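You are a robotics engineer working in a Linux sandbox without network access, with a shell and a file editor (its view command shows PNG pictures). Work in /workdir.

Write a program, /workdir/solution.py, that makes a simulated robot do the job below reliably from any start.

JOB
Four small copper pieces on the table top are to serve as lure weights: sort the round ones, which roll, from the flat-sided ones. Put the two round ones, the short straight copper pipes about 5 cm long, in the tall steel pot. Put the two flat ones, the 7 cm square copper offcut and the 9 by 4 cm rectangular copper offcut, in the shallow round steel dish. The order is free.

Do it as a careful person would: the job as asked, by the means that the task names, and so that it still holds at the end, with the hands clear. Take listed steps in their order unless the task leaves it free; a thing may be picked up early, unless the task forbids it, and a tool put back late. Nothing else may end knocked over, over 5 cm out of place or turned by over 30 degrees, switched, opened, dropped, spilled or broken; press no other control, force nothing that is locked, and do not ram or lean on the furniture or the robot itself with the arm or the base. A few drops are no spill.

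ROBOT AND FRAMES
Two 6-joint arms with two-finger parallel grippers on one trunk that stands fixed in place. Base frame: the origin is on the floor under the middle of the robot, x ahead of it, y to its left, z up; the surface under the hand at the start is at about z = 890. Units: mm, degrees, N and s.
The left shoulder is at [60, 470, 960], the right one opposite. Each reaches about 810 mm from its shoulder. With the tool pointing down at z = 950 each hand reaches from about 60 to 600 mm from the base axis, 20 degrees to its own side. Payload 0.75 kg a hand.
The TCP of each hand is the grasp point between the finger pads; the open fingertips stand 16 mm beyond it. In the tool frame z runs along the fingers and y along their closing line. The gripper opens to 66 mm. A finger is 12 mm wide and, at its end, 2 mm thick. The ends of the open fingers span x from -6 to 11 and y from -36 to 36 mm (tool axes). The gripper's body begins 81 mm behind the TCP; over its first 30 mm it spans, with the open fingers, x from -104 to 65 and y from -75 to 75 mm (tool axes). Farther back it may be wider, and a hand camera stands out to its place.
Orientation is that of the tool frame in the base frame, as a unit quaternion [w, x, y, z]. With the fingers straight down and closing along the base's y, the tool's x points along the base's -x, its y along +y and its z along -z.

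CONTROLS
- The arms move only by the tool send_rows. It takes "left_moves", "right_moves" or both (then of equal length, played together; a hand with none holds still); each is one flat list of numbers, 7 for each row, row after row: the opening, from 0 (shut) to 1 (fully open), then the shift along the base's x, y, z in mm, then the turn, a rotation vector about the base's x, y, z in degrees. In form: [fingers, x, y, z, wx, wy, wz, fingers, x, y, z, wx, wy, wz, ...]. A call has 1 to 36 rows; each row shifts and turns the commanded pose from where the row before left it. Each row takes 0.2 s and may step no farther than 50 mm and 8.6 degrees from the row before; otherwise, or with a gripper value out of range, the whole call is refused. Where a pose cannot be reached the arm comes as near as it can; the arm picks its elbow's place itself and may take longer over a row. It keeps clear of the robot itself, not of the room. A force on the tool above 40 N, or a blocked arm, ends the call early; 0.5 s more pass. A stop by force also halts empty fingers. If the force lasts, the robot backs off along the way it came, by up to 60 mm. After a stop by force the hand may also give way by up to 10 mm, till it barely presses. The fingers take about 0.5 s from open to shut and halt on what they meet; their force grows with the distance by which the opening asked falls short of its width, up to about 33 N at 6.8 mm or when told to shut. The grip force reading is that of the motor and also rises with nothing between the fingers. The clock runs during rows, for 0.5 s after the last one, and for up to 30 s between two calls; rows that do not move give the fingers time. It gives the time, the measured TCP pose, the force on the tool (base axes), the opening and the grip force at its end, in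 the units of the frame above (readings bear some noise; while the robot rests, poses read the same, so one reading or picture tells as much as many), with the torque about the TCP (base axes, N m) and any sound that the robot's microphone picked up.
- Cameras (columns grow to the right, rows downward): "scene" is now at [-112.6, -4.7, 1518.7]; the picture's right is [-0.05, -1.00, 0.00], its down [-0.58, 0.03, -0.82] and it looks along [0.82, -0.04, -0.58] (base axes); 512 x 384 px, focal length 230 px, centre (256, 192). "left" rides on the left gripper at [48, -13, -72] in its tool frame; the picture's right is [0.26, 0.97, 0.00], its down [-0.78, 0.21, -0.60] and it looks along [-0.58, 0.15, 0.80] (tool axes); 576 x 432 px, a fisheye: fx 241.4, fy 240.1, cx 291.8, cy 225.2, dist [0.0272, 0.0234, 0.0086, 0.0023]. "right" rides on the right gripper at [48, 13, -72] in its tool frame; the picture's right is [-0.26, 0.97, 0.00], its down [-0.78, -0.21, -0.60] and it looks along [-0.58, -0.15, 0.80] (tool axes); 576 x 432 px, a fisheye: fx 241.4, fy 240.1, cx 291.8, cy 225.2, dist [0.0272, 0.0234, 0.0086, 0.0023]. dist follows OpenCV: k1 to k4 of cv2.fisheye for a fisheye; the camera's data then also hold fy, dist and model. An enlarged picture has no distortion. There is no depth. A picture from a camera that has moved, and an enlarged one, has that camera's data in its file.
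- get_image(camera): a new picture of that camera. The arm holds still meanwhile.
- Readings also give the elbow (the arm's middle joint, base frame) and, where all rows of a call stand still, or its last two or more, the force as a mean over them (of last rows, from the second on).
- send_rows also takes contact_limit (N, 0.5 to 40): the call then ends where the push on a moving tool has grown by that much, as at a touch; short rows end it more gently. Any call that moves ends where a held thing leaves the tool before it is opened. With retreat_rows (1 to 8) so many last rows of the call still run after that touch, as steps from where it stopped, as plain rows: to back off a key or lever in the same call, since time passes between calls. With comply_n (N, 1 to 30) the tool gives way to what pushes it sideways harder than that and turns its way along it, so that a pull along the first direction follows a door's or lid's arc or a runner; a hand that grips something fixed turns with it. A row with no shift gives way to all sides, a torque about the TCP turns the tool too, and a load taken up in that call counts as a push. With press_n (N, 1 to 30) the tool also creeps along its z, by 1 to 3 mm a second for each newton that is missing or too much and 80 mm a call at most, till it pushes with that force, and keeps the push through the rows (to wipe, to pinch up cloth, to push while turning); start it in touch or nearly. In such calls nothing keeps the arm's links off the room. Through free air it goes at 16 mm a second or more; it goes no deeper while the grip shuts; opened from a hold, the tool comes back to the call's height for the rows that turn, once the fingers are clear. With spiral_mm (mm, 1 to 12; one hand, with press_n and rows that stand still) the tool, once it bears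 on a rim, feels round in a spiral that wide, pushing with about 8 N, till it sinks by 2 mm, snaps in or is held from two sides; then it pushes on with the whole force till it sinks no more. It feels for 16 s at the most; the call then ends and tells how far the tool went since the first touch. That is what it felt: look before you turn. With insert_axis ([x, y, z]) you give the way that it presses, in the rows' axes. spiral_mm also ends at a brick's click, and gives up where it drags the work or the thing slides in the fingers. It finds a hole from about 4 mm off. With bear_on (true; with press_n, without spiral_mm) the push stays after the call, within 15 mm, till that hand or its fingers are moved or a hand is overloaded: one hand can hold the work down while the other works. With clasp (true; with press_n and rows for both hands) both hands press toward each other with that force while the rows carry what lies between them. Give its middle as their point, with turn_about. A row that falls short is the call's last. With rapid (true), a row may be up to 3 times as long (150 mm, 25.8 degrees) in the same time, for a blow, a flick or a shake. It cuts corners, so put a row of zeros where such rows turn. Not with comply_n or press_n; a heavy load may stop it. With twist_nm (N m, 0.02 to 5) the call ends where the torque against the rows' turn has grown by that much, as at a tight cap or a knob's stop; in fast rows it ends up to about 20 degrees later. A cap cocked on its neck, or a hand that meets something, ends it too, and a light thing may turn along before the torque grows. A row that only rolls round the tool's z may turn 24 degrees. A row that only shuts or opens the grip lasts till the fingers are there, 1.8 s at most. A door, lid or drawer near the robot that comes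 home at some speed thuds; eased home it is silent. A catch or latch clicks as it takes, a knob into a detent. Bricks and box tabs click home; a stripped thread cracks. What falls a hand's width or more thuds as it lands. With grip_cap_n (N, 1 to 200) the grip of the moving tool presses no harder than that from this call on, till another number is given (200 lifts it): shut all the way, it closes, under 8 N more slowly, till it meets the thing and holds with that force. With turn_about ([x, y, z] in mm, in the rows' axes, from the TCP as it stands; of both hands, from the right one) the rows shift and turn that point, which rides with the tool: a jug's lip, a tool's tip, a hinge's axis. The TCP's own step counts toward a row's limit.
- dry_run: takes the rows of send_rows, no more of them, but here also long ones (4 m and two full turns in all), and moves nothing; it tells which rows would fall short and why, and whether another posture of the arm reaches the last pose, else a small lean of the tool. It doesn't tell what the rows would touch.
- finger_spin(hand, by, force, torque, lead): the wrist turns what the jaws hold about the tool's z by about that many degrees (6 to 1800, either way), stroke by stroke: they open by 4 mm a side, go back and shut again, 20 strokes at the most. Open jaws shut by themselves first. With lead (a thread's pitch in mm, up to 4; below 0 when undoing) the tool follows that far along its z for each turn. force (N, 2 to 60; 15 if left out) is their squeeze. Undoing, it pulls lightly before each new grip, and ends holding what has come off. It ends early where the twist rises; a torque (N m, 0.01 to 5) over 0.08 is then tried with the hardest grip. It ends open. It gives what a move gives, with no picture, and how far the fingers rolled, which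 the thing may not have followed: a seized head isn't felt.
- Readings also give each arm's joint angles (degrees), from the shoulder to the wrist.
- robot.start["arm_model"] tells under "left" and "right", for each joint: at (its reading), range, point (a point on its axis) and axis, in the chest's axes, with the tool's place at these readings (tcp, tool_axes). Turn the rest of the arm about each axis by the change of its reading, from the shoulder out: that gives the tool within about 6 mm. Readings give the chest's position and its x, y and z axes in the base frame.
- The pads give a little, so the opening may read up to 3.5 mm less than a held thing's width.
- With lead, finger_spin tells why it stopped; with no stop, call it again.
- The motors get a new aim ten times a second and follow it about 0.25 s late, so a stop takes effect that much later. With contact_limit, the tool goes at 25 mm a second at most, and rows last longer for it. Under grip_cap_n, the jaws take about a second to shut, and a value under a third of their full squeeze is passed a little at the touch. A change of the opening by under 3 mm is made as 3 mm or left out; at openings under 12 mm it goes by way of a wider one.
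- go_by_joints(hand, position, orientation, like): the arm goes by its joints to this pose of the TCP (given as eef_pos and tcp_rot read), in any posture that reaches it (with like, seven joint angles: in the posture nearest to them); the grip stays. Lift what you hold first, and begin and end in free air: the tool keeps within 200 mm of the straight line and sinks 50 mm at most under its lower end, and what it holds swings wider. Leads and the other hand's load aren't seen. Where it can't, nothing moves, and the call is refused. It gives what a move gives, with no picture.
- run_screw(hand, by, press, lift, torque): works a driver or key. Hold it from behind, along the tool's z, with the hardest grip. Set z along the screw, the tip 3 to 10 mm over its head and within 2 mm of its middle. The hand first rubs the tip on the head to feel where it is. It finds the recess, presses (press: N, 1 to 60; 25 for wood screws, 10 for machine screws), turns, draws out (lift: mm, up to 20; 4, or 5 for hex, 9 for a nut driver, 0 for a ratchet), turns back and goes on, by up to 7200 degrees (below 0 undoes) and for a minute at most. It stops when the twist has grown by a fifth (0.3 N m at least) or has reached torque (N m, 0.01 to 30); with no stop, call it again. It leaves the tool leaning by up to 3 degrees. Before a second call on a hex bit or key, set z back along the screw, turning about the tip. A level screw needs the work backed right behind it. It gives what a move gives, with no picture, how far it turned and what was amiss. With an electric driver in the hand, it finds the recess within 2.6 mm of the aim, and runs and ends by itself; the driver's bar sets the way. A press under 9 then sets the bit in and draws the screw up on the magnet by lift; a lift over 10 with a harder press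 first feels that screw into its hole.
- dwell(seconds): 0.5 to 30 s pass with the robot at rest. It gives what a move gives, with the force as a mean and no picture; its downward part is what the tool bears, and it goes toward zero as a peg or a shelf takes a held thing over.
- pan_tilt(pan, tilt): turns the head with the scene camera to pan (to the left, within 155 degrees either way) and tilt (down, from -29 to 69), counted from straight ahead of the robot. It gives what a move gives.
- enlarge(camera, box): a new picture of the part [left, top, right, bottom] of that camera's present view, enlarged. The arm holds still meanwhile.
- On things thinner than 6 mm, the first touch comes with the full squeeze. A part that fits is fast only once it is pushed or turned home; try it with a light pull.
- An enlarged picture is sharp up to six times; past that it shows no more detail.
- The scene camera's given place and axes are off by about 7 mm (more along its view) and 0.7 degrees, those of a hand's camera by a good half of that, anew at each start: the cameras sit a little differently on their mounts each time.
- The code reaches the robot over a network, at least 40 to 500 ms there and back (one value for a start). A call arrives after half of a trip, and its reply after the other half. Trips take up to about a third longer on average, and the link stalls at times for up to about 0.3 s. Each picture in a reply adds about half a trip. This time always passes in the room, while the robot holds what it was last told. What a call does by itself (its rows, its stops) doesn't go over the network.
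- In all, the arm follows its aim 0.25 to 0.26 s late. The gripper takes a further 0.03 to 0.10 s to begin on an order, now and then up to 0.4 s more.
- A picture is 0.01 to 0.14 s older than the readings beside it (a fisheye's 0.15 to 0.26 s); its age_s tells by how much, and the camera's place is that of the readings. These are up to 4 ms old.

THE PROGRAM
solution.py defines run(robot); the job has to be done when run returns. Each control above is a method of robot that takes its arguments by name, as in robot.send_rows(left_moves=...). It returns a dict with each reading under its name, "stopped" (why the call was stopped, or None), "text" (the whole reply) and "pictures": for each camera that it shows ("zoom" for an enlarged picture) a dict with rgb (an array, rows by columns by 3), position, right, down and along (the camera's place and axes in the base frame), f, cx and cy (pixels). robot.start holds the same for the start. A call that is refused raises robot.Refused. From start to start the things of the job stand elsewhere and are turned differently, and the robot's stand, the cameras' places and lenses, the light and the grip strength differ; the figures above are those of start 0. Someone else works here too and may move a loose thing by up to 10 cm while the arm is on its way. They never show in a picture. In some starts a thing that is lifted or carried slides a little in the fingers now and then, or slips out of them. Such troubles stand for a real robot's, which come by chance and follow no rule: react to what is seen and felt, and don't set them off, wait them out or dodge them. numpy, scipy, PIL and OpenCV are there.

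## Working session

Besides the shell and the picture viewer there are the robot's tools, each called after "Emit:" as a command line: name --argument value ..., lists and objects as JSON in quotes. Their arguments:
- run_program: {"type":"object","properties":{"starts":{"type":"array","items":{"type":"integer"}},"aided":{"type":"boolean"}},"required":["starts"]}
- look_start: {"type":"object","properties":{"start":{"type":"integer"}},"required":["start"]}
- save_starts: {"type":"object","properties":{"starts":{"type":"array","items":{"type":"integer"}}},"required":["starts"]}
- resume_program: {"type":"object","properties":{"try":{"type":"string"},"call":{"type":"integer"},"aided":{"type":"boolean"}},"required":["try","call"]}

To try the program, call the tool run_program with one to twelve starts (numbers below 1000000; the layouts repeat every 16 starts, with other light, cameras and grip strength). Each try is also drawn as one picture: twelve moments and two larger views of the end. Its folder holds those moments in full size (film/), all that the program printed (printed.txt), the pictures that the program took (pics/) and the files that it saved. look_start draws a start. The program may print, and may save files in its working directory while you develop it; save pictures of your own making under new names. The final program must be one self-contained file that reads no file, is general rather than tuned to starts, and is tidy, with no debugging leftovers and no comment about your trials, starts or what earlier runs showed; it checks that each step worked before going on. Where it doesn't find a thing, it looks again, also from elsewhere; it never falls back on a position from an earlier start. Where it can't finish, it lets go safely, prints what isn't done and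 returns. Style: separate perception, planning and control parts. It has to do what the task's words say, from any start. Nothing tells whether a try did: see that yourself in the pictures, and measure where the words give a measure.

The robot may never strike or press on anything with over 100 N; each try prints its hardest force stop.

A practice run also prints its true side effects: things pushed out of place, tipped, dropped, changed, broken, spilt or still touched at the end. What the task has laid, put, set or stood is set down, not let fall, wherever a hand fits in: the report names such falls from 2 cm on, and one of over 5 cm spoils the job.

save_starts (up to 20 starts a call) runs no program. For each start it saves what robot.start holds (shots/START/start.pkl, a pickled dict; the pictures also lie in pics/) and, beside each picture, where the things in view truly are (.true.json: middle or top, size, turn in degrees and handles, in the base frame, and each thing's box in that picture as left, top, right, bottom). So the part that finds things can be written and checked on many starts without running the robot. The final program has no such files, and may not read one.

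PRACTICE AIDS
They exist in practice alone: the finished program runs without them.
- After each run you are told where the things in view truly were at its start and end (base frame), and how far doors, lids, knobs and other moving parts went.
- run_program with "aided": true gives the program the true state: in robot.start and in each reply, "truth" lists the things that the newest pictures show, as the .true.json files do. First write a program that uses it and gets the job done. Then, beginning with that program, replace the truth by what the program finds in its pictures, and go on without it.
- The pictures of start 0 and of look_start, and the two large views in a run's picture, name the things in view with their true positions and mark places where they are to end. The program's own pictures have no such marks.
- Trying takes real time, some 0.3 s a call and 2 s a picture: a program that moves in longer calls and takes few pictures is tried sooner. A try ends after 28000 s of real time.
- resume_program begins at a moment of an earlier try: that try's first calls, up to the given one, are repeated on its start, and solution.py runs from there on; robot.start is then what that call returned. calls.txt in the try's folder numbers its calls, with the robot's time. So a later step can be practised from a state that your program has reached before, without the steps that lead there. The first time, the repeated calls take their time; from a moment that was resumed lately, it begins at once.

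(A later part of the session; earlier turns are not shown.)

Emit:
run_program --starts '[879202,524511,184262,834128,856078,203721,535162,879499,410631,194948,350785,340300]'

```text
start 879202: the program ran to its end; ended at 273 s after 145 calls; force stops 0; side effects: none; picture: runs/035_start879202/film.png
truly, at the start (base frame, mm): short copper pipe middle [340.0, 100.0, 930.0], turned -78.0 degrees; steel quench pot middle [539.0, 112.0, 948.0], turned -14.0 degrees; short copper pipe middle [341.0, 7.0, 930.0], turned -103.0 degrees; copper offcut middle [341.0, -3.0, 922.0], turned -13.0 degrees; dish top [398.0, -130.0, 904.0], turned -90.0 degrees; copper offcut middle [344.0, 91.0, 922.0], turned -78.0 degrees; wooden mallet middle [378.0, -350.0, 920.0], turned -86.0 degrees; firebrick middle [358.0, 90.0, 906.0], turned -90.0 degrees; red igniter button middle [703.0, -602.0, 1233.0], slid to -0.0 (shut 0.0, open 4.0); steel parts dish middle [398.0, -130.0, 911.0], turned -90.0 degrees; fourth bend of the curved copper strip middle [624.0, 242.0, 890.0], turned to 0.0 degrees (shut 0.0, open 70.0)
truly, at the end (base frame, mm): steel quench pot middle [539.0, 112.0, 948.0], turned -14.0 degrees; copper offcut middle [412.0, -125.0, 904.0], turned 7.0 degrees; dish top [398.0, -130.0, 904.0], turned -90.0 degrees; copper offcut middle [407.0, -118.0, 908.0], turned -34.0 degrees; wooden mallet middle [378.0, -350.0, 920.0], turned -86.0 degrees; steel parts dish middle [398.0, -130.0, 911.0], turned -90.0 degrees; firebrick middle [358.0, 90.0, 906.0], turned -90.0 degrees; first bend of the curved copper strip middle [603.0, 422.0, 890.0], turned to 0.0 degrees (shut 0.0, open 70.0); second bend of the curved copper strip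 middle [604.0, 377.0, 890.0], turned to 0.0 degrees (shut 0.0, open 70.0); third bend of the curved copper strip middle [608.0, 331.0, 890.0], turned to 0.0 degrees (shut 0.0, open 70.0); curved copper strip middle [614.0, 286.0, 890.0], turned -90.0 degrees; fourth bend of the curved copper strip middle [624.0, 242.0, 890.0], turned to 0.0 degrees (shut 0.0, open 70.0)
truly, parts that move: red igniter button slides from 0 (shut) to 4 (open) mm: -0 at the start, -0 to -0 on the way, -0 at the end; fourth bend of the curved copper strip turns from 0 (shut) to 70 (open) degrees: 0 at the start, 0 to 0 on the way, 0 at the end; first bend of the curved copper strip turns from 0 (shut) to 70 (open) degrees: 0 at the start, 0 to 0 on the way, 0 at the end; second bend of the curved copper strip turns from 0 (shut) to 70 (open) degrees: 0 at the start, 0 to 0 on the way, 0 at the end; third bend of the curved copper strip turns from 0 (shut) to 70 (open) degrees: 0 at the start, 0 to 0 on the way, 0 at the end; fifth bend of the curved copper strip turns from 0 (shut) to 70 (open) degrees: 0 at the start, 0 to 0 on the way, 0 at the end; sixth bend of the curved copper strip turns from 0 (shut) to 70 (open) degrees: 0 at the start, 0 to 0 on the way, 0 at the end
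Done: both pipes are in the pot and both offcuts in the dish.

start 524511: the program ran to its end; ended at 305 s after 142 calls; force stops 0; side effects: none; picture: runs/035_start524511/film.png
truly, at the start (base frame, mm): short copper pipe middle [258.0, 118.0, 930.0], turned -28.0 degrees; steel quench pot middle [465.0, 123.0, 948.0], turned -99.0 degrees; short copper pipe middle [261.0, -40.0, 930.0], turned 85.0 degrees; copper offcut middle [260.0, -30.0, 922.0], turned 175.0 degrees; dish top [308.0, -180.0, 904.0], turned -90.0 degrees; copper offcut middle [268.0, 115.0, 922.0], turned -28.0 degrees; wooden mallet middle [288.0, -400.0, 920.0], turned -86.0 degrees; firebrick middle [268.0, 40.0, 906.0], turned -90.0 degrees; steel parts dish middle [308.0, -180.0, 911.0], turned -90.0 degrees; red igniter button middle [653.0, -652.0, 1233.0], slid to -0.0 (shut 0.0, open 4.0); curved copper strip middle [564.0, 236.0, 890.0], turned -90.0 degrees; propane torch middle [655.0, -657.0, 1071.0], turned -160.0 degrees
truly, at the end (base frame, mm): steel quench pot middle [465.0, 123.0, 948.0], turned -99.0 degrees; copper offcut middle [315.0, -173.0, 904.0], turned -157.0 degrees; dish top [309.0, -180.0, 904.0], turned -89.0 degrees; copper offcut middle [320.0, -177.0, 905.0], turned 4.0 degrees; wooden mallet middle [288.0, -400.0, 920.0], turned -86.0 degrees; steel parts dish middle [309.0, -180.0, 911.0], turned -89.0 degrees; first bend of the curved copper strip middle [553.0, 372.0, 890.0], turned to 0.0 degrees (shut 0.0, open 70.0); second bend of the curved copper strip middle [554.0, 327.0, 890.0], turned to 0.0 degrees (shut 0.0, open 70.0); third bend of the curved copper strip middle [558.0, 281.0, 890.0], turned to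 0.0 degrees (shut 0.0, open 70.0); curved copper strip middle [564.0, 236.0, 890.0], turned -90.0 degrees; firebrick middle [268.0, 40.0, 906.0], turned -90.0 degrees
truly, parts that move: red igniter button slides from 0 (shut) to 4 (open) mm: -0 at the start, -0 to -0 on the way, -0 at the end; first bend of the curved copper strip turns from 0 (shut) to 70 (open) degrees: 0 at the start, 0 to 0 on the way, 0 at the end; second bend of the curved copper strip turns from 0 (shut) to 70 (open) degrees: 0 at the start, 0 to 0 on the way, 0 at the end; third bend of the curved copper strip turns from 0 (shut) to 70 (open) degrees: 0 at the start, 0 to 0 on the way, 0 at the end; sixth bend of the curved copper strip turns from 0 (shut) to 70 (open) degrees: 0 at the start, 0 to 0 on the way, 0 at the end; fourth bend of the curved copper strip turns from 0 (shut) to 70 (open) degrees: 0 at the start, 0 to 0 on the way, 0 at the end; fifth bend of the curved copper strip turns from 0 (shut) to 70 (open) degrees: 0 at the start, 0 to 0 on the way, 0 at the end
Done: both pipes are in the pot and both offcuts in the dish.

start 184262: the program ran to its end; ended at 374 s after 168 calls; force stops 0; side effects: none; picture: runs/035_start184262/film.png
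truly, at the start (base frame, mm): short copper pipe middle [300.0, 78.0, 930.0], turned -149.0 degrees; steel quench pot middle [505.0, 8.0, 948.0], turned 153.0 degrees; short copper pipe middle [284.0, -32.0, 930.0], turned -162.0 degrees; copper offcut middle [275.0, -37.0, 922.0], turned -72.0 degrees; dish top [349.0, -180.0, 904.0], turned -90.0 degrees; copper offcut middle [293.0, 71.0, 922.0], turned -149.0 degrees; wooden mallet middle [329.0, -400.0, 920.0], turned -86.0 degrees; first bend of the curved copper strip middle [553.0, 372.0, 890.0], turned to 0.0 degrees (shut 0.0, open 70.0); steel parts dish middle [349.0, -180.0, 911.0], turned -90.0 degrees; second bend of the curved copper strip middle [554.0, 327.0, 890.0], turned to 0.0 degrees (shut 0.0, open 70.0); third bend of the curved copper strip middle [558.0, 281.0, 890.0], turned to 0.0 degrees (shut 0.0, open 70.0); curved copper strip middle [564.0, 236.0, 890.0], turned -90.0 degrees; propane torch middle [655.0, -657.0, 1071.0], turned -160.0 degrees
truly, at the end (base frame, mm): steel quench pot middle [505.0, 8.0, 948.0], turned 153.0 degrees; copper offcut middle [364.0, -177.0, 904.0], turned 4.0 degrees; dish top [349.0, -180.0, 904.0], turned -90.0 degrees; copper offcut middle [360.0, -181.0, 905.0], turned 123.0 degrees; wooden mallet middle [329.0, -400.0, 920.0], turned -86.0 degrees; steel parts dish middle [349.0, -180.0, 911.0], turned -90.0 degrees; first bend of the curved copper strip middle [553.0, 372.0, 890.0], turned to 0.0 degrees (shut 0.0, open 70.0); second bend of the curved copper strip middle [554.0, 327.0, 890.0], turned to 0.0 degrees (shut 0.0, open 70.0); third bend of the curved copper strip middle [558.0, 281.0, 890.0], turned to 0.0 degrees (shut 0.0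, open 70.0); curved copper strip middle [564.0, 236.0, 890.0], turned -90.0 degrees; fourth bend of the curved copper strip middle [574.0, 192.0, 890.0], turned to 0.0 degrees (shut 0.0, open 70.0); firebrick middle [312.0, 37.0, 906.0], turned -90.0 degrees
truly, parts that move: first bend of the curved copper strip turns from 0 (shut) to 70 (open) degrees: 0 at the start, 0 to 0 on the way, 0 at the end; second bend of the curved copper strip turns from 0 (shut) to 70 (open) degrees: 0 at the start, 0 to 0 on the way, 0 at the end; third bend of the curved copper strip turns from 0 (shut) to 70 (open) degrees: 0 at the start, 0 to 0 on the way, 0 at the end; fourth bend of the curved copper strip turns from 0 (shut) to 70 (open) degrees: 0 at the start, 0 to 0 on the way, 0 at the end; fifth bend of the curved copper strip turns from 0 (shut) to 70 (open) degrees: 0 at the start, 0 to 0 on the way, 0 at the end; sixth bend of the curved copper strip turns from 0 (shut) to 70 (open) degrees: 0 at the start, 0 to 0 on the way, 0 at the end
Done: both pipes are in the pot and both offcuts in the dish.

start 834128: the program ran to its end; ended at 434 s after 194 calls; force stops 0; side effects: none; picture: runs/035_start834128/film.png
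truly, at the start (base frame, mm): short copper pipe middle [413.0, 125.0, 930.0], turned -162.0 degrees; steel quench pot middle [614.0, -32.0, 948.0], turned -146.0 degrees; short copper pipe middle [363.0, 8.0, 930.0], turned 77.0 degrees; copper offcut middle [363.0, 18.0, 922.0], turned 167.0 degrees; dish top [430.0, -176.0, 904.0], turned -90.0 degrees; copper offcut middle [404.0, 120.0, 922.0], turned -162.0 degrees; steel parts dish middle [430.0, -176.0, 911.0], turned -90.0 degrees; firebrick middle [390.0, 44.0, 906.0], turned -90.0 degrees; first bend of the curved copper strip middle [603.0, 422.0, 890.0], turned to 0.0 degrees (shut 0.0, open 70.0); second bend of the curved copper strip middle [604.0, 377.0, 890.0], turned to 0.0 degrees (shut 0.0, open 70.0)
truly, at the end (base frame, mm): steel quench pot middle [614.0, -32.0, 948.0], turned -146.0 degrees; copper offcut middle [442.0, -171.0, 904.0], turned -169.0 degrees; dish top [430.0, -176.0, 904.0], turned -90.0 degrees; copper offcut middle [444.0, -173.0, 905.0], turned 108.0 degrees; wooden mallet middle [410.0, -396.0, 920.0], turned -86.0 degrees; steel parts dish middle [430.0, -176.0, 911.0], turned -90.0 degrees; second bend of the curved copper strip middle [604.0, 377.0, 890.0], turned to 0.0 degrees (shut 0.0, open 70.0); first bend of the curved copper strip middle [603.0, 422.0, 890.0], turned to 0.0 degrees (shut 0.0, open 70.0); third bend of the curved copper strip middle [608.0, 331.0, 890.0], turned to 0.0 degrees (shut 0.0, open 70.0); curved copper strip middle [614.0, 285.0, 890.0], turned -90.0 degrees; firebrick middle [390.0, 44.0, 906.0], turned -90.0 degrees; fourth bend of the curved copper strip middle [624.0, 242.0, 890.0], turned to 0.0 degrees (shut 0.0, open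 70.0)
truly, parts that move: first bend of the curved copper strip turns from 0 (shut) to 70 (open) degrees: 0 at the start, 0 to 0 on the way, 0 at the end; second bend of the curved copper strip turns from 0 (shut) to 70 (open) degrees: 0 at the start, 0 to 0 on the way, 0 at the end; third bend of the curved copper strip turns from 0 (shut) to 70 (open) degrees: 0 at the start, 0 to 0 on the way, 0 at the end; fourth bend of the curved copper strip turns from 0 (shut) to 70 (open) degrees: 0 at the start, 0 to 0 on the way, 0 at the end; sixth bend of the curved copper strip turns from 0 (shut) to 70 (open) degrees: 0 at the start, 0 to 0 on the way, 0 at the end; fifth bend of the curved copper strip turns from 0 (shut) to 70 (open) degrees: 0 at the start, 0 to 0 on the way, 0 at the end; twelfth bend of the large copper sheet turns from 0 (shut) to 45 (open) degrees: -0 at the start, -0 to -0 on the way, -0 at the end
Done: both pipes are in the pot and both offcuts in the dish.

start 856078: the program ran to its end; ended at 290 s after 142 calls; force stops 0; side effects: none; picture: runs/035_start856078/film.png
truly, at the start (base frame, mm): short copper pipe middle [351.0, 92.0, 930.0], turned -9.0 degrees; steel quench pot middle [623.0, -25.0, 948.0], turned 73.0 degrees; short copper pipe middle [362.0, -8.0, 930.0], turned -65.0 degrees; copper offcut middle [368.0, -16.0, 922.0], turned 25.0 degrees; dish top [430.0, -148.0, 904.0], turned -90.0 degrees; copper offcut middle [361.0, 93.0, 922.0], turned -9.0 degrees; wooden mallet middle [410.0, -368.0, 920.0], turned -86.0 degrees; firebrick middle [390.0, 72.0, 906.0], turned -90.0 degrees; steel parts dish middle [430.0, -148.0, 911.0], turned -90.0 degrees; red igniter button middle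 [703.0, -652.0, 1233.0], slid to -0.0 (shut 0.0, open 4.0)
truly, at the end (base frame, mm): steel quench pot middle [623.0, -25.0, 948.0], turned 73.0 degrees; copper offcut middle [441.0, -142.0, 904.0], turned 29.0 degrees; dish top [430.0, -148.0, 904.0], turned -90.0 degrees; copper offcut middle [443.0, -144.0, 905.0], turned 3.0 degrees; wooden mallet middle [410.0, -368.0, 920.0], turned -86.0 degrees; steel parts dish middle [430.0, -148.0, 911.0], turned -90.0 degrees; first bend of the curved copper strip middle [603.0, 372.0, 890.0], turned to 0.0 degrees (shut 0.0, open 70.0); second bend of the curved copper strip middle [604.0, 327.0, 890.0], turned to 0.0 degrees (shut 0.0, open 70.0); firebrick middle [390.0, 72.0, 906.0], turned -90.0 degrees; third bend of the curved copper strip middle [608.0, 281.0, 890.0], turned to 0.0 degrees (shut 0.0, open 70.0); curved copper strip middle [614.0, 236.0, 890.0], turned -90.0 degrees
truly, parts that move: red igniter button slides from 0 (shut) to 4 (open) mm: -0 at the start, -0 to -0 on the way, -0 at the end; first bend of the curved copper strip turns from 0 (shut) to 70 (open) degrees: 0 at the start, 0 to 0 on the way, 0 at the end; second bend of the curved copper strip turns from 0 (shut) to 70 (open) degrees: 0 at the start, 0 to 0 on the way, 0 at the end; third bend of the curved copper strip turns from 0 (shut) to 70 (open) degrees: 0 at the start, 0 to 0 on the way, 0 at the end; fifth bend of the curved copper strip turns from 0 (shut) to 70 (open) degrees: 0 at the start, 0 to 0 on the way, 0 at the end; sixth bend of the curved copper strip turns from 0 (shut) to 70 (open) degrees: 0 at the start, 0 to 0 on the way, 0 at the end; fourth bend of the curved copper strip turns from 0 (shut) to 70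 (open) degrees: 0 at the start, 0 to 0 on the way, 0 at the end; twelfth bend of the large copper sheet turns from 0 (shut) to 45 (open) degrees: -0 at the start, -0 to -0 on the way, -0 at the end
Done: both pipes are in the pot and both offcuts in the dish.

start 203721: the program ran to its end; ended at 289 s after 147 calls; force stops 0; side effects: none; picture: runs/035_start203721/film.png
truly, at the start (base frame, mm): short copper pipe middle [324.0, 20.0, 930.0], turned 52.0 degrees; steel quench pot middle [556.0, -24.0, 948.0], turned -55.0 degrees; short copper pipe middle [320.0, -70.0, 930.0], turned 127.0 degrees; copper offcut middle [312.0, -63.0, 922.0], turned -143.0 degrees; dish top [380.0, -231.0, 904.0], turned -90.0 degrees; copper offcut middle [328.0, 29.0, 922.0], turned 52.0 degrees; firebrick middle [340.0, -11.0, 906.0], turned -90.0 degrees; steel parts dish middle [380.0, -231.0, 911.0], turned -90.0 degrees; first bend of the curved copper strip middle [553.0, 372.0, 890.0], turned to 0.0 degrees (shut 0.0, open 70.0); second bend of the curved copper strip middle [554.0, 327.0, 890.0], turned to 0.0 degrees (shut 0.0, open 70.0); third bend of the curved copper strip middle [558.0, 281.0, 890.0], turned to 0.0 degrees (shut 0.0, open 70.0)
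truly, at the end (base frame, mm): steel quench pot middle [556.0, -24.0, 948.0], turned -55.0 degrees; copper offcut middle [392.0, -233.0, 904.0], turned -152.0 degrees; dish top [380.0, -231.0, 904.0], turned -90.0 degrees; copper offcut middle [392.0, -231.0, 905.0], turned 109.0 degrees; wooden mallet middle [360.0, -451.0, 920.0], turned -86.0 degrees; steel parts dish middle [380.0, -231.0, 911.0], turned -90.0 degrees; first bend of the curved copper strip middle [553.0, 372.0, 890.0], turned to 0.0 degrees (shut 0.0, open 70.0); second bend of the curved copper strip middle [554.0, 327.0, 890.0], turned to 0.0 degrees (shut 0.0, open 70.0); third bend of the curved copper strip middle [558.0, 281.0, 890.0], turned to 0.0 degrees (shut 0.0, open 70.0); curved copper strip middle [564.0, 236.0, 890.0], turned -90.0 degrees; fourth bend of the curved copper strip middle [574.0, 192.0, 890.0], turned to 0.0 degrees (shut 0.0, open 70.0)
truly, parts that move: first bend of the curved copper strip turns from 0 (shut) to 70 (open) degrees: 0 at the start, 0 to 0 on the way, 0 at the end; second bend of the curved copper strip turns from 0 (shut) to 70 (open) degrees: 0 at the start, 0 to 0 on the way, 0 at the end; third bend of the curved copper strip turns from 0 (shut) to 70 (open) degrees: 0 at the start, 0 to 0 on the way, 0 at the end; fourth bend of the curved copper strip turns from 0 (shut) to 70 (open) degrees: 0 at the start, 0 to 0 on the way, 0 at the end; fifth bend of the curved copper strip turns from 0 (shut) to 70 (open) degrees: 0 at the start, 0 to 0 on the way, 0 at the end; sixth bend of the curved copper strip turns from 0 (shut) to 70 (open) degrees: 0 at the start, 0 to 0 on the way, 0 at the end
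Done: both pipes are in the pot and both offcuts in the dish.

start 535162: the program ran to its end; ended at 411 s after 200 calls; force stops 0; side effects: none; picture: runs/035_start535162/film.png
truly, at the start (base frame, mm): short copper pipe middle [377.0, 147.0, 930.0], turned -159.0 degrees; steel quench pot middle [678.0, 140.0, 948.0], turned -178.0 degrees; short copper pipe middle [388.0, 86.0, 930.0], turned -69.0 degrees; copper offcut middle [394.0, 77.0, 922.0], turned 21.0 degrees; dish top [430.0, -61.0, 904.0], turned -90.0 degrees; copper offcut middle [368.0, 142.0, 922.0], turned -159.0 degrees; wooden mallet middle [410.0, -281.0, 920.0], turned -86.0 degrees; firebrick middle [390.0, 159.0, 906.0], turned -90.0 degrees; steel parts dish middle [430.0, -61.0, 911.0], turned -90.0 degrees; propane torch middle [705.0, -507.0, 1071.0], turned -160.0 degrees; torch gas valve middle [729.0, -575.0, 1181.0], turned to 0.0 degrees (shut 0.0, open 180.0)
truly, at the end (base frame, mm): steel quench pot middle [678.0, 140.0, 948.0], turned -178.0 degrees; copper offcut middle [442.0, -52.0, 905.0], turned 31.0 degrees; dish top [430.0, -61.0, 904.0], turned -90.0 degrees; copper offcut middle [442.0, -61.0, 904.0], turned 124.0 degrees; wooden mallet middle [410.0, -281.0, 920.0], turned -86.0 degrees; firebrick middle [391.0, 156.0, 906.0], turned -90.0 degrees; third bend of the curved copper strip middle [608.0, 431.0, 890.0], turned to 0.0 degrees (shut 0.0, open 70.0); curved copper strip middle [614.0, 386.0, 890.0], turned -90.0 degrees; second bend of the curved copper strip middle [604.0, 477.0, 890.0], turned to 0.0 degrees (shut 0.0, open 70.0); fourth bend of the curved copper strip middle [624.0, 342.0, 890.0], turned to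 0.0 degrees (shut 0.0, open 70.0); first bend of the curved copper strip middle [603.0, 522.0, 890.0], turned to 0.0 degrees (shut 0.0, open 70.0); fifth bend of the curved copper strip middle [636.0, 298.0, 890.0], turned to 0.0 degrees (shut 0.0, open 70.0); steel parts dish middle [430.0, -61.0, 911.0], turned -90.0 degrees; propane torch middle [705.0, -507.0, 1071.0], turned -160.0 degrees; sixth bend of the curved copper strip middle [650.0, 255.0, 890.0], turned to 0.0 degrees (shut 0.0, open 70.0)
truly, parts that move: torch gas valve turns from 0 (shut) to 180 (open) degrees: 0 at the start, 0 to 0 on the way, 0 at the end; third bend of the curved copper strip turns from 0 (shut) to 70 (open) degrees: 0 at the start, 0 to 0 on the way, 0 at the end; second bend of the curved copper strip turns from 0 (shut) to 70 (open) degrees: 0 at the start, 0 to 0 on the way, 0 at the end; first bend of the curved copper strip turns from 0 (shut) to 70 (open) degrees: 0 at the start, 0 to 0 on the way, 0 at the end; fourth bend of the curved copper strip turns from 0 (shut) to 70 (open) degrees: 0 at the start, 0 to 0 on the way, 0 at the end; fifth bend of the curved copper strip turns from 0 (shut) to 70 (open) degrees: 0 at the start, 0 to 0 on the way, 0 at the end; sixth bend of the curved copper strip turns from 0 (shut) to 70 (open) degrees: 0 at the start, 0 to 0 on the way, 0 at the end; twelfth bend of the large copper sheet turns from 0 (shut) to 45 (open) degrees: -0 at the start, -0 to -0 on the way, -0 at the end
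Done: both pipes are in the pot and both offcuts in the dish.

start 879499: the program ran to its end; ended at 279 s after 152 calls; force stops 0; side effects: none; picture: runs/035_start879499/film.png
truly, at the start (base frame, mm): short copper pipe middle [378.0, 112.0, 930.0], turned 135.0 degrees; steel quench pot middle [630.0, 130.0, 948.0], turned 92.0 degrees; short copper pipe middle [360.0, 58.0, 930.0], turned -90.0 degrees; copper offcut middle [362.0, 48.0, 922.0], turned 0.0 degrees; dish top [430.0, -102.0, 904.0], turned -90.0 degrees; copper offcut middle [369.0, 118.0, 922.0], turned 135.0 degrees; wooden mallet middle [410.0, -322.0, 920.0], turned -86.0 degrees; firebrick middle [390.0, 118.0, 906.0], turned -90.0 degrees; steel parts dish middle [430.0, -102.0, 911.0], turned -90.0 degrees; propane torch middle [705.0, -507.0, 1071.0], turned -160.0 degrees; torch gas valve middle [729.0, -575.0, 1181.0], turned to 0.0 degrees (shut 0.0, open 180.0)
truly, at the end (base frame, mm): steel quench pot middle [630.0, 130.0, 948.0], turned 92.0 degrees; copper offcut middle [441.0, -96.0, 904.0], turned 12.0 degrees; dish top [430.0, -102.0, 904.0], turned -90.0 degrees; copper offcut middle [441.0, -102.0, 905.0], turned 121.0 degrees; wooden mallet middle [410.0, -322.0, 920.0], turned -86.0 degrees; firebrick middle [389.0, 117.0, 906.0], turned -90.0 degrees; third bend of the curved copper strip middle [608.0, 431.0, 890.0], turned to 0.0 degrees (shut 0.0, open 70.0); second bend of the curved copper strip middle [604.0, 477.0, 890.0], turned to 0.0 degrees (shut 0.0, open 70.0); steel parts dish middle [430.0, -102.0, 911.0], turned -90.0 degrees; curved copper strip middle [614.0, 386.0, 890.0], turned -90.0 degrees; first bend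 of the curved copper strip middle [603.0, 522.0, 890.0], turned to 0.0 degrees (shut 0.0, open 70.0); fourth bend of the curved copper strip middle [624.0, 342.0, 890.0], turned to 0.0 degrees (shut 0.0, open 70.0); fifth bend of the curved copper strip middle [636.0, 298.0, 890.0], turned to 0.0 degrees (shut 0.0, open 70.0)
truly, parts that move: torch gas valve turns from 0 (shut) to 180 (open) degrees: 0 at the start, 0 to 0 on the way, 0 at the end; third bend of the curved copper strip turns from 0 (shut) to 70 (open) degrees: 0 at the start, 0 to 0 on the way, 0 at the end; second bend of the curved copper strip turns from 0 (shut) to 70 (open) degrees: 0 at the start, 0 to 0 on the way, 0 at the end; first bend of the curved copper strip turns from 0 (shut) to 70 (open) degrees: 0 at the start, 0 to 0 on the way, 0 at the end; fourth bend of the curved copper strip turns from 0 (shut) to 70 (open) degrees: 0 at the start, 0 to 0 on the way, 0 at the end; fifth bend of the curved copper strip turns from 0 (shut) to 70 (open) degrees: 0 at the start, 0 to 0 on the way, 0 at the end; sixth bend of the curved copper strip turns from 0 (shut) to 70 (open) degrees: 0 at the start, 0 to 0 on the way, 0 at the end
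Done: both pipes are in the pot and both offcuts in the dish.

start 410631: the program ran to its end; ended at 504 s after 223 calls; force stops 0; side effects: none; picture: runs/035_start410631/film.png
truly, at the start (base frame, mm): short copper pipe middle [331.0, 112.0, 930.0], turned -116.0 degrees; steel quench pot middle [521.0, -95.0, 948.0], turned -96.0 degrees; short copper pipe middle [282.0, -46.0, 930.0], turned -92.0 degrees; copper offcut middle [284.0, -56.0, 922.0], turned -2.0 degrees; dish top [348.0, -180.0, 904.0], turned -90.0 degrees; copper offcut middle [329.0, 102.0, 922.0], turned -116.0 degrees; steel parts dish middle [348.0, -180.0, 911.0], turned -90.0 degrees; firebrick middle [308.0, 40.0, 906.0], turned -90.0 degrees; first bend of the curved copper strip middle [553.0, 372.0, 890.0], turned to 0.0 degrees (shut 0.0, open 70.0); wooden mallet middle [328.0, -400.0, 920.0], turned -86.0 degrees; second bend of the curved copper strip middle [554.0, 327.0, 890.0], turned to 0.0 degrees (shut 0.0, open 70.0); third bend of the curved copper strip middle [558.0, 281.0, 890.0], turned to 0.0 degrees (shut 0.0, open 70.0)
truly, at the end (base frame, mm): steel quench pot middle [521.0, -95.0, 948.0], turned -96.0 degrees; copper offcut middle [360.0, -178.0, 904.0], turned 14.0 degrees; dish top [348.0, -180.0, 904.0], turned -90.0 degrees; copper offcut middle [356.0, -167.0, 908.0], turned -34.0 degrees; wooden mallet middle [328.0, -400.0, 920.0], turned -86.0 degrees; steel parts dish middle [348.0, -180.0, 911.0], turned -90.0 degrees; first bend of the curved copper strip middle [553.0, 372.0, 890.0], turned to 0.0 degrees (shut 0.0, open 70.0); second bend of the curved copper strip middle [554.0, 327.0, 890.0], turned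 to 0.0 degrees (shut 0.0, open 70.0); third bend of the curved copper strip middle [558.0, 281.0, 890.0], turned to 0.0 degrees (shut 0.0, open 70.0); curved copper strip middle [564.0, 235.0, 890.0], turned -90.0 degrees; firebrick middle [308.0, 39.0, 906.0], turned -90.0 degrees; fourth bend of the curved copper strip middle [574.0, 192.0, 890.0], turned to 0.0 degrees (shut 0.0, open 70.0)
truly, parts that move: first bend of the curved copper strip turns from 0 (shut) to 70 (open) degrees: 0 at the start, 0 to 0 on the way, 0 at the end; second bend of the curved copper strip turns from 0 (shut) to 70 (open) degrees: 0 at the start, 0 to 0 on the way, 0 at the end; third bend of the curved copper strip turns from 0 (shut) to 70 (open) degrees: 0 at the start, 0 to 0 on the way, 0 at the end; fourth bend of the curved copper strip turns from 0 (shut) to 70 (open) degrees: 0 at the start, 0 to 0 on the way, 0 at the end; fifth bend of the curved copper strip turns from 0 (shut) to 70 (open) degrees: 0 at the start, 0 to 0 on the way, 0 at the end; sixth bend of the curved copper strip turns from 0 (shut) to 70 (open) degrees: 0 at the start, 0 to 0 on the way, 0 at the end
Done: both pipes are in the pot and both offcuts in the dish.

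start 194948: the program ran to its end; ended at 336 s after 170 calls; force stops 0; side effects: none; picture: runs/035_start194948/film.png
truly, at the start (base frame, mm): short copper pipe middle [307.0, 122.0, 930.0], turned 32.0 degrees; steel quench pot middle [608.0, 151.0, 948.0], turned 82.0 degrees; short copper pipe middle [355.0, 21.0, 930.0], turned 169.0 degrees; copper offcut middle [345.0, 21.0, 922.0], turned -101.0 degrees; dish top [380.0, -118.0, 904.0], turned -90.0 degrees; copper offcut middle [314.0, 129.0, 922.0], turned 32.0 degrees; wooden mallet middle [360.0, -338.0, 920.0], turned -86.0 degrees; firebrick middle [340.0, 102.0, 906.0], turned -90.0 degrees; red igniter button middle [653.0, -452.0, 1233.0], slid to -0.0 (shut 0.0, open 4.0); torch gas valve middle [679.0, -525.0, 1181.0], turned to 0.0 degrees (shut 0.0, open 180.0); propane torch middle [655.0, -457.0, 1071.0], turned -160.0 degrees; steel parts dish middle [380.0, -118.0, 911.0], turned -90.0 degrees
truly, at the end (base frame, mm): steel quench pot middle [608.0, 151.0, 948.0], turned 82.0 degrees; copper offcut middle [391.0, -117.0, 904.0], turned -135.0 degrees; dish top [380.0, -118.0, 904.0], turned -90.0 degrees; copper offcut middle [392.0, -114.0, 905.0], turned 16.0 degrees; wooden mallet middle [360.0, -338.0, 920.0], turned -86.0 degrees; curved copper strip middle [564.0, 436.0, 890.0], turned -90.0 degrees; third bend of the curved copper strip middle [558.0, 481.0, 890.0], turned to 0.0 degrees (shut 0.0, open 70.0); fourth bend of the curved copper strip middle [574.0, 392.0, 890.0], turned to 0.0 degrees (shut 0.0, open 70.0); steel parts dish middle [380.0, -118.0, 911.0], turned -90.0 degrees; second bend of the curved copper strip middle [554.0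, 527.0, 890.0], turned to 0.0 degrees (shut 0.0, open 70.0); fifth bend of the curved copper strip middle [586.0, 348.0, 890.0], turned to 0.0 degrees (shut 0.0, open 70.0); firebrick middle [341.0, 101.0, 906.0], turned -90.0 degrees; propane torch middle [655.0, -457.0, 1071.0], turned -160.0 degrees; first bend of the curved copper strip middle [553.0, 572.0, 890.0], turned to 0.0 degrees (shut 0.0, open 70.0); sixth bend of the curved copper strip middle [600.0, 305.0, 890.0], turned to 0.0 degrees (shut 0.0, open 70.0); torch gas valve middle [679.0, -525.0, 1181.0], turned to 0.0 degrees (shut 0.0, open 180.0)
truly, parts that move: red igniter button slides from 0 (shut) to 4 (open) mm: -0 at the start, -0 to -0 on the way, -0 at the end; torch gas valve turns from 0 (shut) to 180 (open) degrees: 0 at the start, 0 to 0 on the way, 0 at the end; third bend of the curved copper strip turns from 0 (shut) to 70 (open) degrees: 0 at the start, 0 to 0 on the way, 0 at the end; fourth bend of the curved copper strip turns from 0 (shut) to 70 (open) degrees: 0 at the start, 0 to 0 on the way, 0 at the end; second bend of the curved copper strip turns from 0 (shut) to 70 (open) degrees: 0 at the start, 0 to 0 on the way, 0 at the end; fifth bend of the curved copper strip turns from 0 (shut) to 70 (open) degrees: 0 at the start, 0 to 0 on the way, 0 at the end; sixth bend of the curved copper strip turns from 0 (shut) to 70 (open) degrees: 0 at the start, 0 to 0 on the way, 0 at the end; twelfth bend of the large copper sheet turns from 0 (shut) to 45 (open) degrees: -0 at the start, -0 to -0 on the way, -0 at the end
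Done: both pipes are in the pot and both offcuts in the dish.

start 350785: the program ran to its end; ended at 258 s after 140 calls; force stops 0; side effects: none; picture: runs/035_start350785/film.png
truly, at the start (base frame, mm): short copper pipe middle [356.0, 114.0, 930.0], turned -132.0 degrees; steel quench pot middle [581.0, 5.0, 948.0], turned -93.0 degrees; short copper pipe middle [354.0, 9.0, 930.0], turned -111.0 degrees; copper offcut middle [352.0, -1.0, 922.0], turned -21.0 degrees; dish top [415.0, -130.0, 904.0], turned -90.0 degrees; copper offcut middle [351.0, 105.0, 922.0], turned -132.0 degrees; wooden mallet middle [395.0, -350.0, 920.0], turned -86.0 degrees; first bend of the curved copper strip middle [553.0, 422.0, 890.0], turned to 0.0 degrees (shut 0.0, open 70.0); second bend of the curved copper strip middle [554.0, 377.0, 890.0], turned to 0.0 degrees (shut 0.0, open 70.0); third bend of the curved copper strip middle [558.0, 331.0, 890.0], turned to 0.0 degrees (shut 0.0, open 70.0); curved copper strip middle [564.0, 286.0, 890.0], turned -90.0 degrees; propane torch middle [655.0, -607.0, 1071.0], turned -160.0 degrees; torch gas valve middle [679.0, -675.0, 1181.0], turned to 0.0 degrees (shut 0.0, open 180.0); steel parts dish middle [415.0, -130.0, 911.0], turned -90.0 degrees; fourth bend of the curved copper strip middle [574.0, 242.0, 890.0], turned to 0.0 degrees (shut 0.0, open 70.0)
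truly, at the end (base frame, mm): steel quench pot middle [581.0, 5.0, 948.0], turned -93.0 degrees; copper offcut middle [429.0, -127.0, 904.0], turned 4.0 degrees; dish top [415.0, -130.0, 904.0], turned -90.0 degrees; copper offcut middle [445.0, -118.0, 905.0], turned -111.0 degrees; wooden mallet middle [395.0, -350.0, 920.0], turned -86.0 degrees; second bend of the curved copper strip middle [554.0, 377.0, 890.0], turned to 0.0 degrees (shut 0.0, open 70.0); first bend of the curved copper strip middle [553.0, 422.0, 890.0], turned to 0.0 degrees (shut 0.0, open 70.0); third bend of the curved copper strip middle [558.0, 331.0, 890.0], turned to 0.0 degrees (shut 0.0, open 70.0); steel parts dish middle [415.0, -130.0, 911.0], turned -90.0 degrees; curved copper strip middle [564.0, 286.0, 890.0], turned -90.0 degrees; firebrick middle [375.0, 90.0, 906.0], turned -90.0 degrees; fourth bend of the curved copper strip middle [574.0, 242.0, 890.0], turned to 0.0 degrees (shut 0.0, open 70.0); fifth bend of the curved copper strip middle [586.0, 198.0, 890.0], turned to 0.0 degrees (shut 0.0, open 70.0); propane torch middle [655.0, -607.0, 1071.0], turned -160.0 degrees
truly, parts that move: first bend of the curved copper strip turns from 0 (shut) to 70 (open) degrees: 0 at the start, 0 to 0 on the way, 0 at the end; second bend of the curved copper strip turns from 0 (shut) to 70 (open) degrees: 0 at the start, 0 to 0 on the way, 0 at the end; third bend of the curved copper strip turns from 0 (shut) to 70 (open) degrees: 0 at the start, 0 to 0 on the way, 0 at the end; torch gas valve turns from 0 (shut) to 180 (open) degrees: 0 at the start, 0 to 0 on the way, 0 at the end; fourth bend of the curved copper strip turns from 0 (shut) to 70 (open) degrees: 0 at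 the start, 0 to 0 on the way, 0 at the end; fifth bend of the curved copper strip turns from 0 (shut) to 70 (open) degrees: 0 at the start, 0 to 0 on the way, 0 at the end; sixth bend of the curved copper strip turns from 0 (shut) to 70 (open) degrees: 0 at the start, 0 to 0 on the way, 0 at the end
Done: both pipes are in the pot and both offcuts in the dish.

start 340300: the program ran to its end; ended at 355 s after 164 calls; force stops 0; side effects: none; picture: runs/035_start340300/film.png
truly, at the start (base frame, mm): short copper pipe middle [323.0, 174.0, 930.0], turned -72.0 degrees; steel quench pot middle [587.0, -11.0, 948.0], turned 50.0 degrees; short copper pipe middle [331.0, 57.0, 930.0], turned 65.0 degrees; copper offcut middle [333.0, 67.0, 922.0], turned 155.0 degrees; dish top [380.0, -132.0, 904.0], turned -90.0 degrees; copper offcut middle [328.0, 165.0, 922.0], turned -72.0 degrees; wooden mallet middle [360.0, -352.0, 920.0], turned -86.0 degrees; firebrick middle [340.0, 88.0, 906.0], turned -90.0 degrees; propane torch middle [655.0, -557.0, 1071.0], turned -160.0 degrees; torch gas valve middle [679.0, -625.0, 1181.0], turned to 0.0 degrees (shut 0.0, open 180.0); steel parts dish middle [380.0, -132.0, 911.0], turned -90.0 degrees
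truly, at the end (base frame, mm): steel quench pot middle [587.0, -11.0, 948.0], turned 50.0 degrees; copper offcut middle [388.0, -127.0, 904.0], turned -177.0 degrees; dish top [380.0, -132.0, 904.0], turned -90.0 degrees; copper offcut middle [390.0, -110.0, 908.0], turned -49.0 degrees; wooden mallet middle [360.0, -352.0, 920.0], turned -86.0 degrees; second bend of the curved copper strip middle [554.0, 427.0, 890.0], turned to 0.0 degrees (shut 0.0, open 70.0); third bend of the curved copper strip middle [558.0, 381.0, 890.0], turned to 0.0 degrees (shut 0.0, open 70.0); first bend of the curved copper strip middle [553.0, 472.0, 890.0], turned to 0.0 degrees (shut 0.0, open 70.0); steel parts dish middle [380.0, -132.0, 911.0], turned -90.0 degrees; curved copper strip middle [564.0, 336.0, 890.0], turned -90.0 degrees; fourth bend of the curved copper strip middle [574.0, 292.0, 890.0], turned to 0.0 degrees (shut 0.0, open 70.0); firebrick middle [340.0, 88.0, 906.0], turned -90.0 degrees; copper rivet middle [594.0, 510.0, 892.0], turned -135.0 degrees; fifth bend of the curved copper strip middle [586.0, 248.0, 890.0], turned to 0.0 degrees (shut 0.0, open 70.0); copper rivet middle [613.0, 516.0, 894.0], turned 139.0 degrees; propane torch middle [655.0, -557.0, 1071.0], turned -160.0 degrees
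truly, parts that move: torch gas valve turns from 0 (shut) to 180 (open) degrees: 0 at the start, 0 to 0 on the way, 0 at the end; second bend of the curved copper strip turns from 0 (shut) to 70 (open) degrees: 0 at the start, 0 to 0 on the way, 0 at the end; third bend of the curved copper strip turns from 0 (shut) to 70 (open) degrees: 0 at the start, 0 to 0 on the way, 0 at the end; first bend of the curved copper strip turns from 0 (shut) to 70 (open) degrees: 0 at the start, 0 to 0 on the way, 0 at the end; fourth bend of the curved copper strip turns from 0 (shut) to 70 (open) degrees: 0 at the start, 0 to 0 on the way, 0 at the end; fifth bend of the curved copper strip turns from 0 (shut) to 70 (open) degrees: 0 at the start, 0 to 0 on the way, 0 at the end; sixth bend of the curved copper strip turns from 0 (shut) to 70 (open) degrees: 0 at the start, 0 to 0 on the way, 0 at the end; twelfth bend of the large copper sheet turns from 0 (shut) to 45 (open) degrees: -0 at the start, -0 to -0 on the way, -0 at the end
Done: both pipes are in the pot and both offcuts in the dish.
```

```bash
cd /workdir; cp solution.py dev/final_035.py; cp -r src dev/src_035; for d in runs/035_*; do echo $d $(grep -c Trouble $d/printed.txt); done; python3 dev/ver.py 035
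```

```text
runs/035_start184262 0
runs/035_start194948 0
runs/035_start203721 0
runs/035_start340300 0
runs/035_start350785 0
runs/035_start410631 0
runs/035_start524511 0
runs/035_start535162 0
runs/035_start834128 0
runs/035_start856078 0
runs/035_start879202 0
runs/035_start879499 0
```

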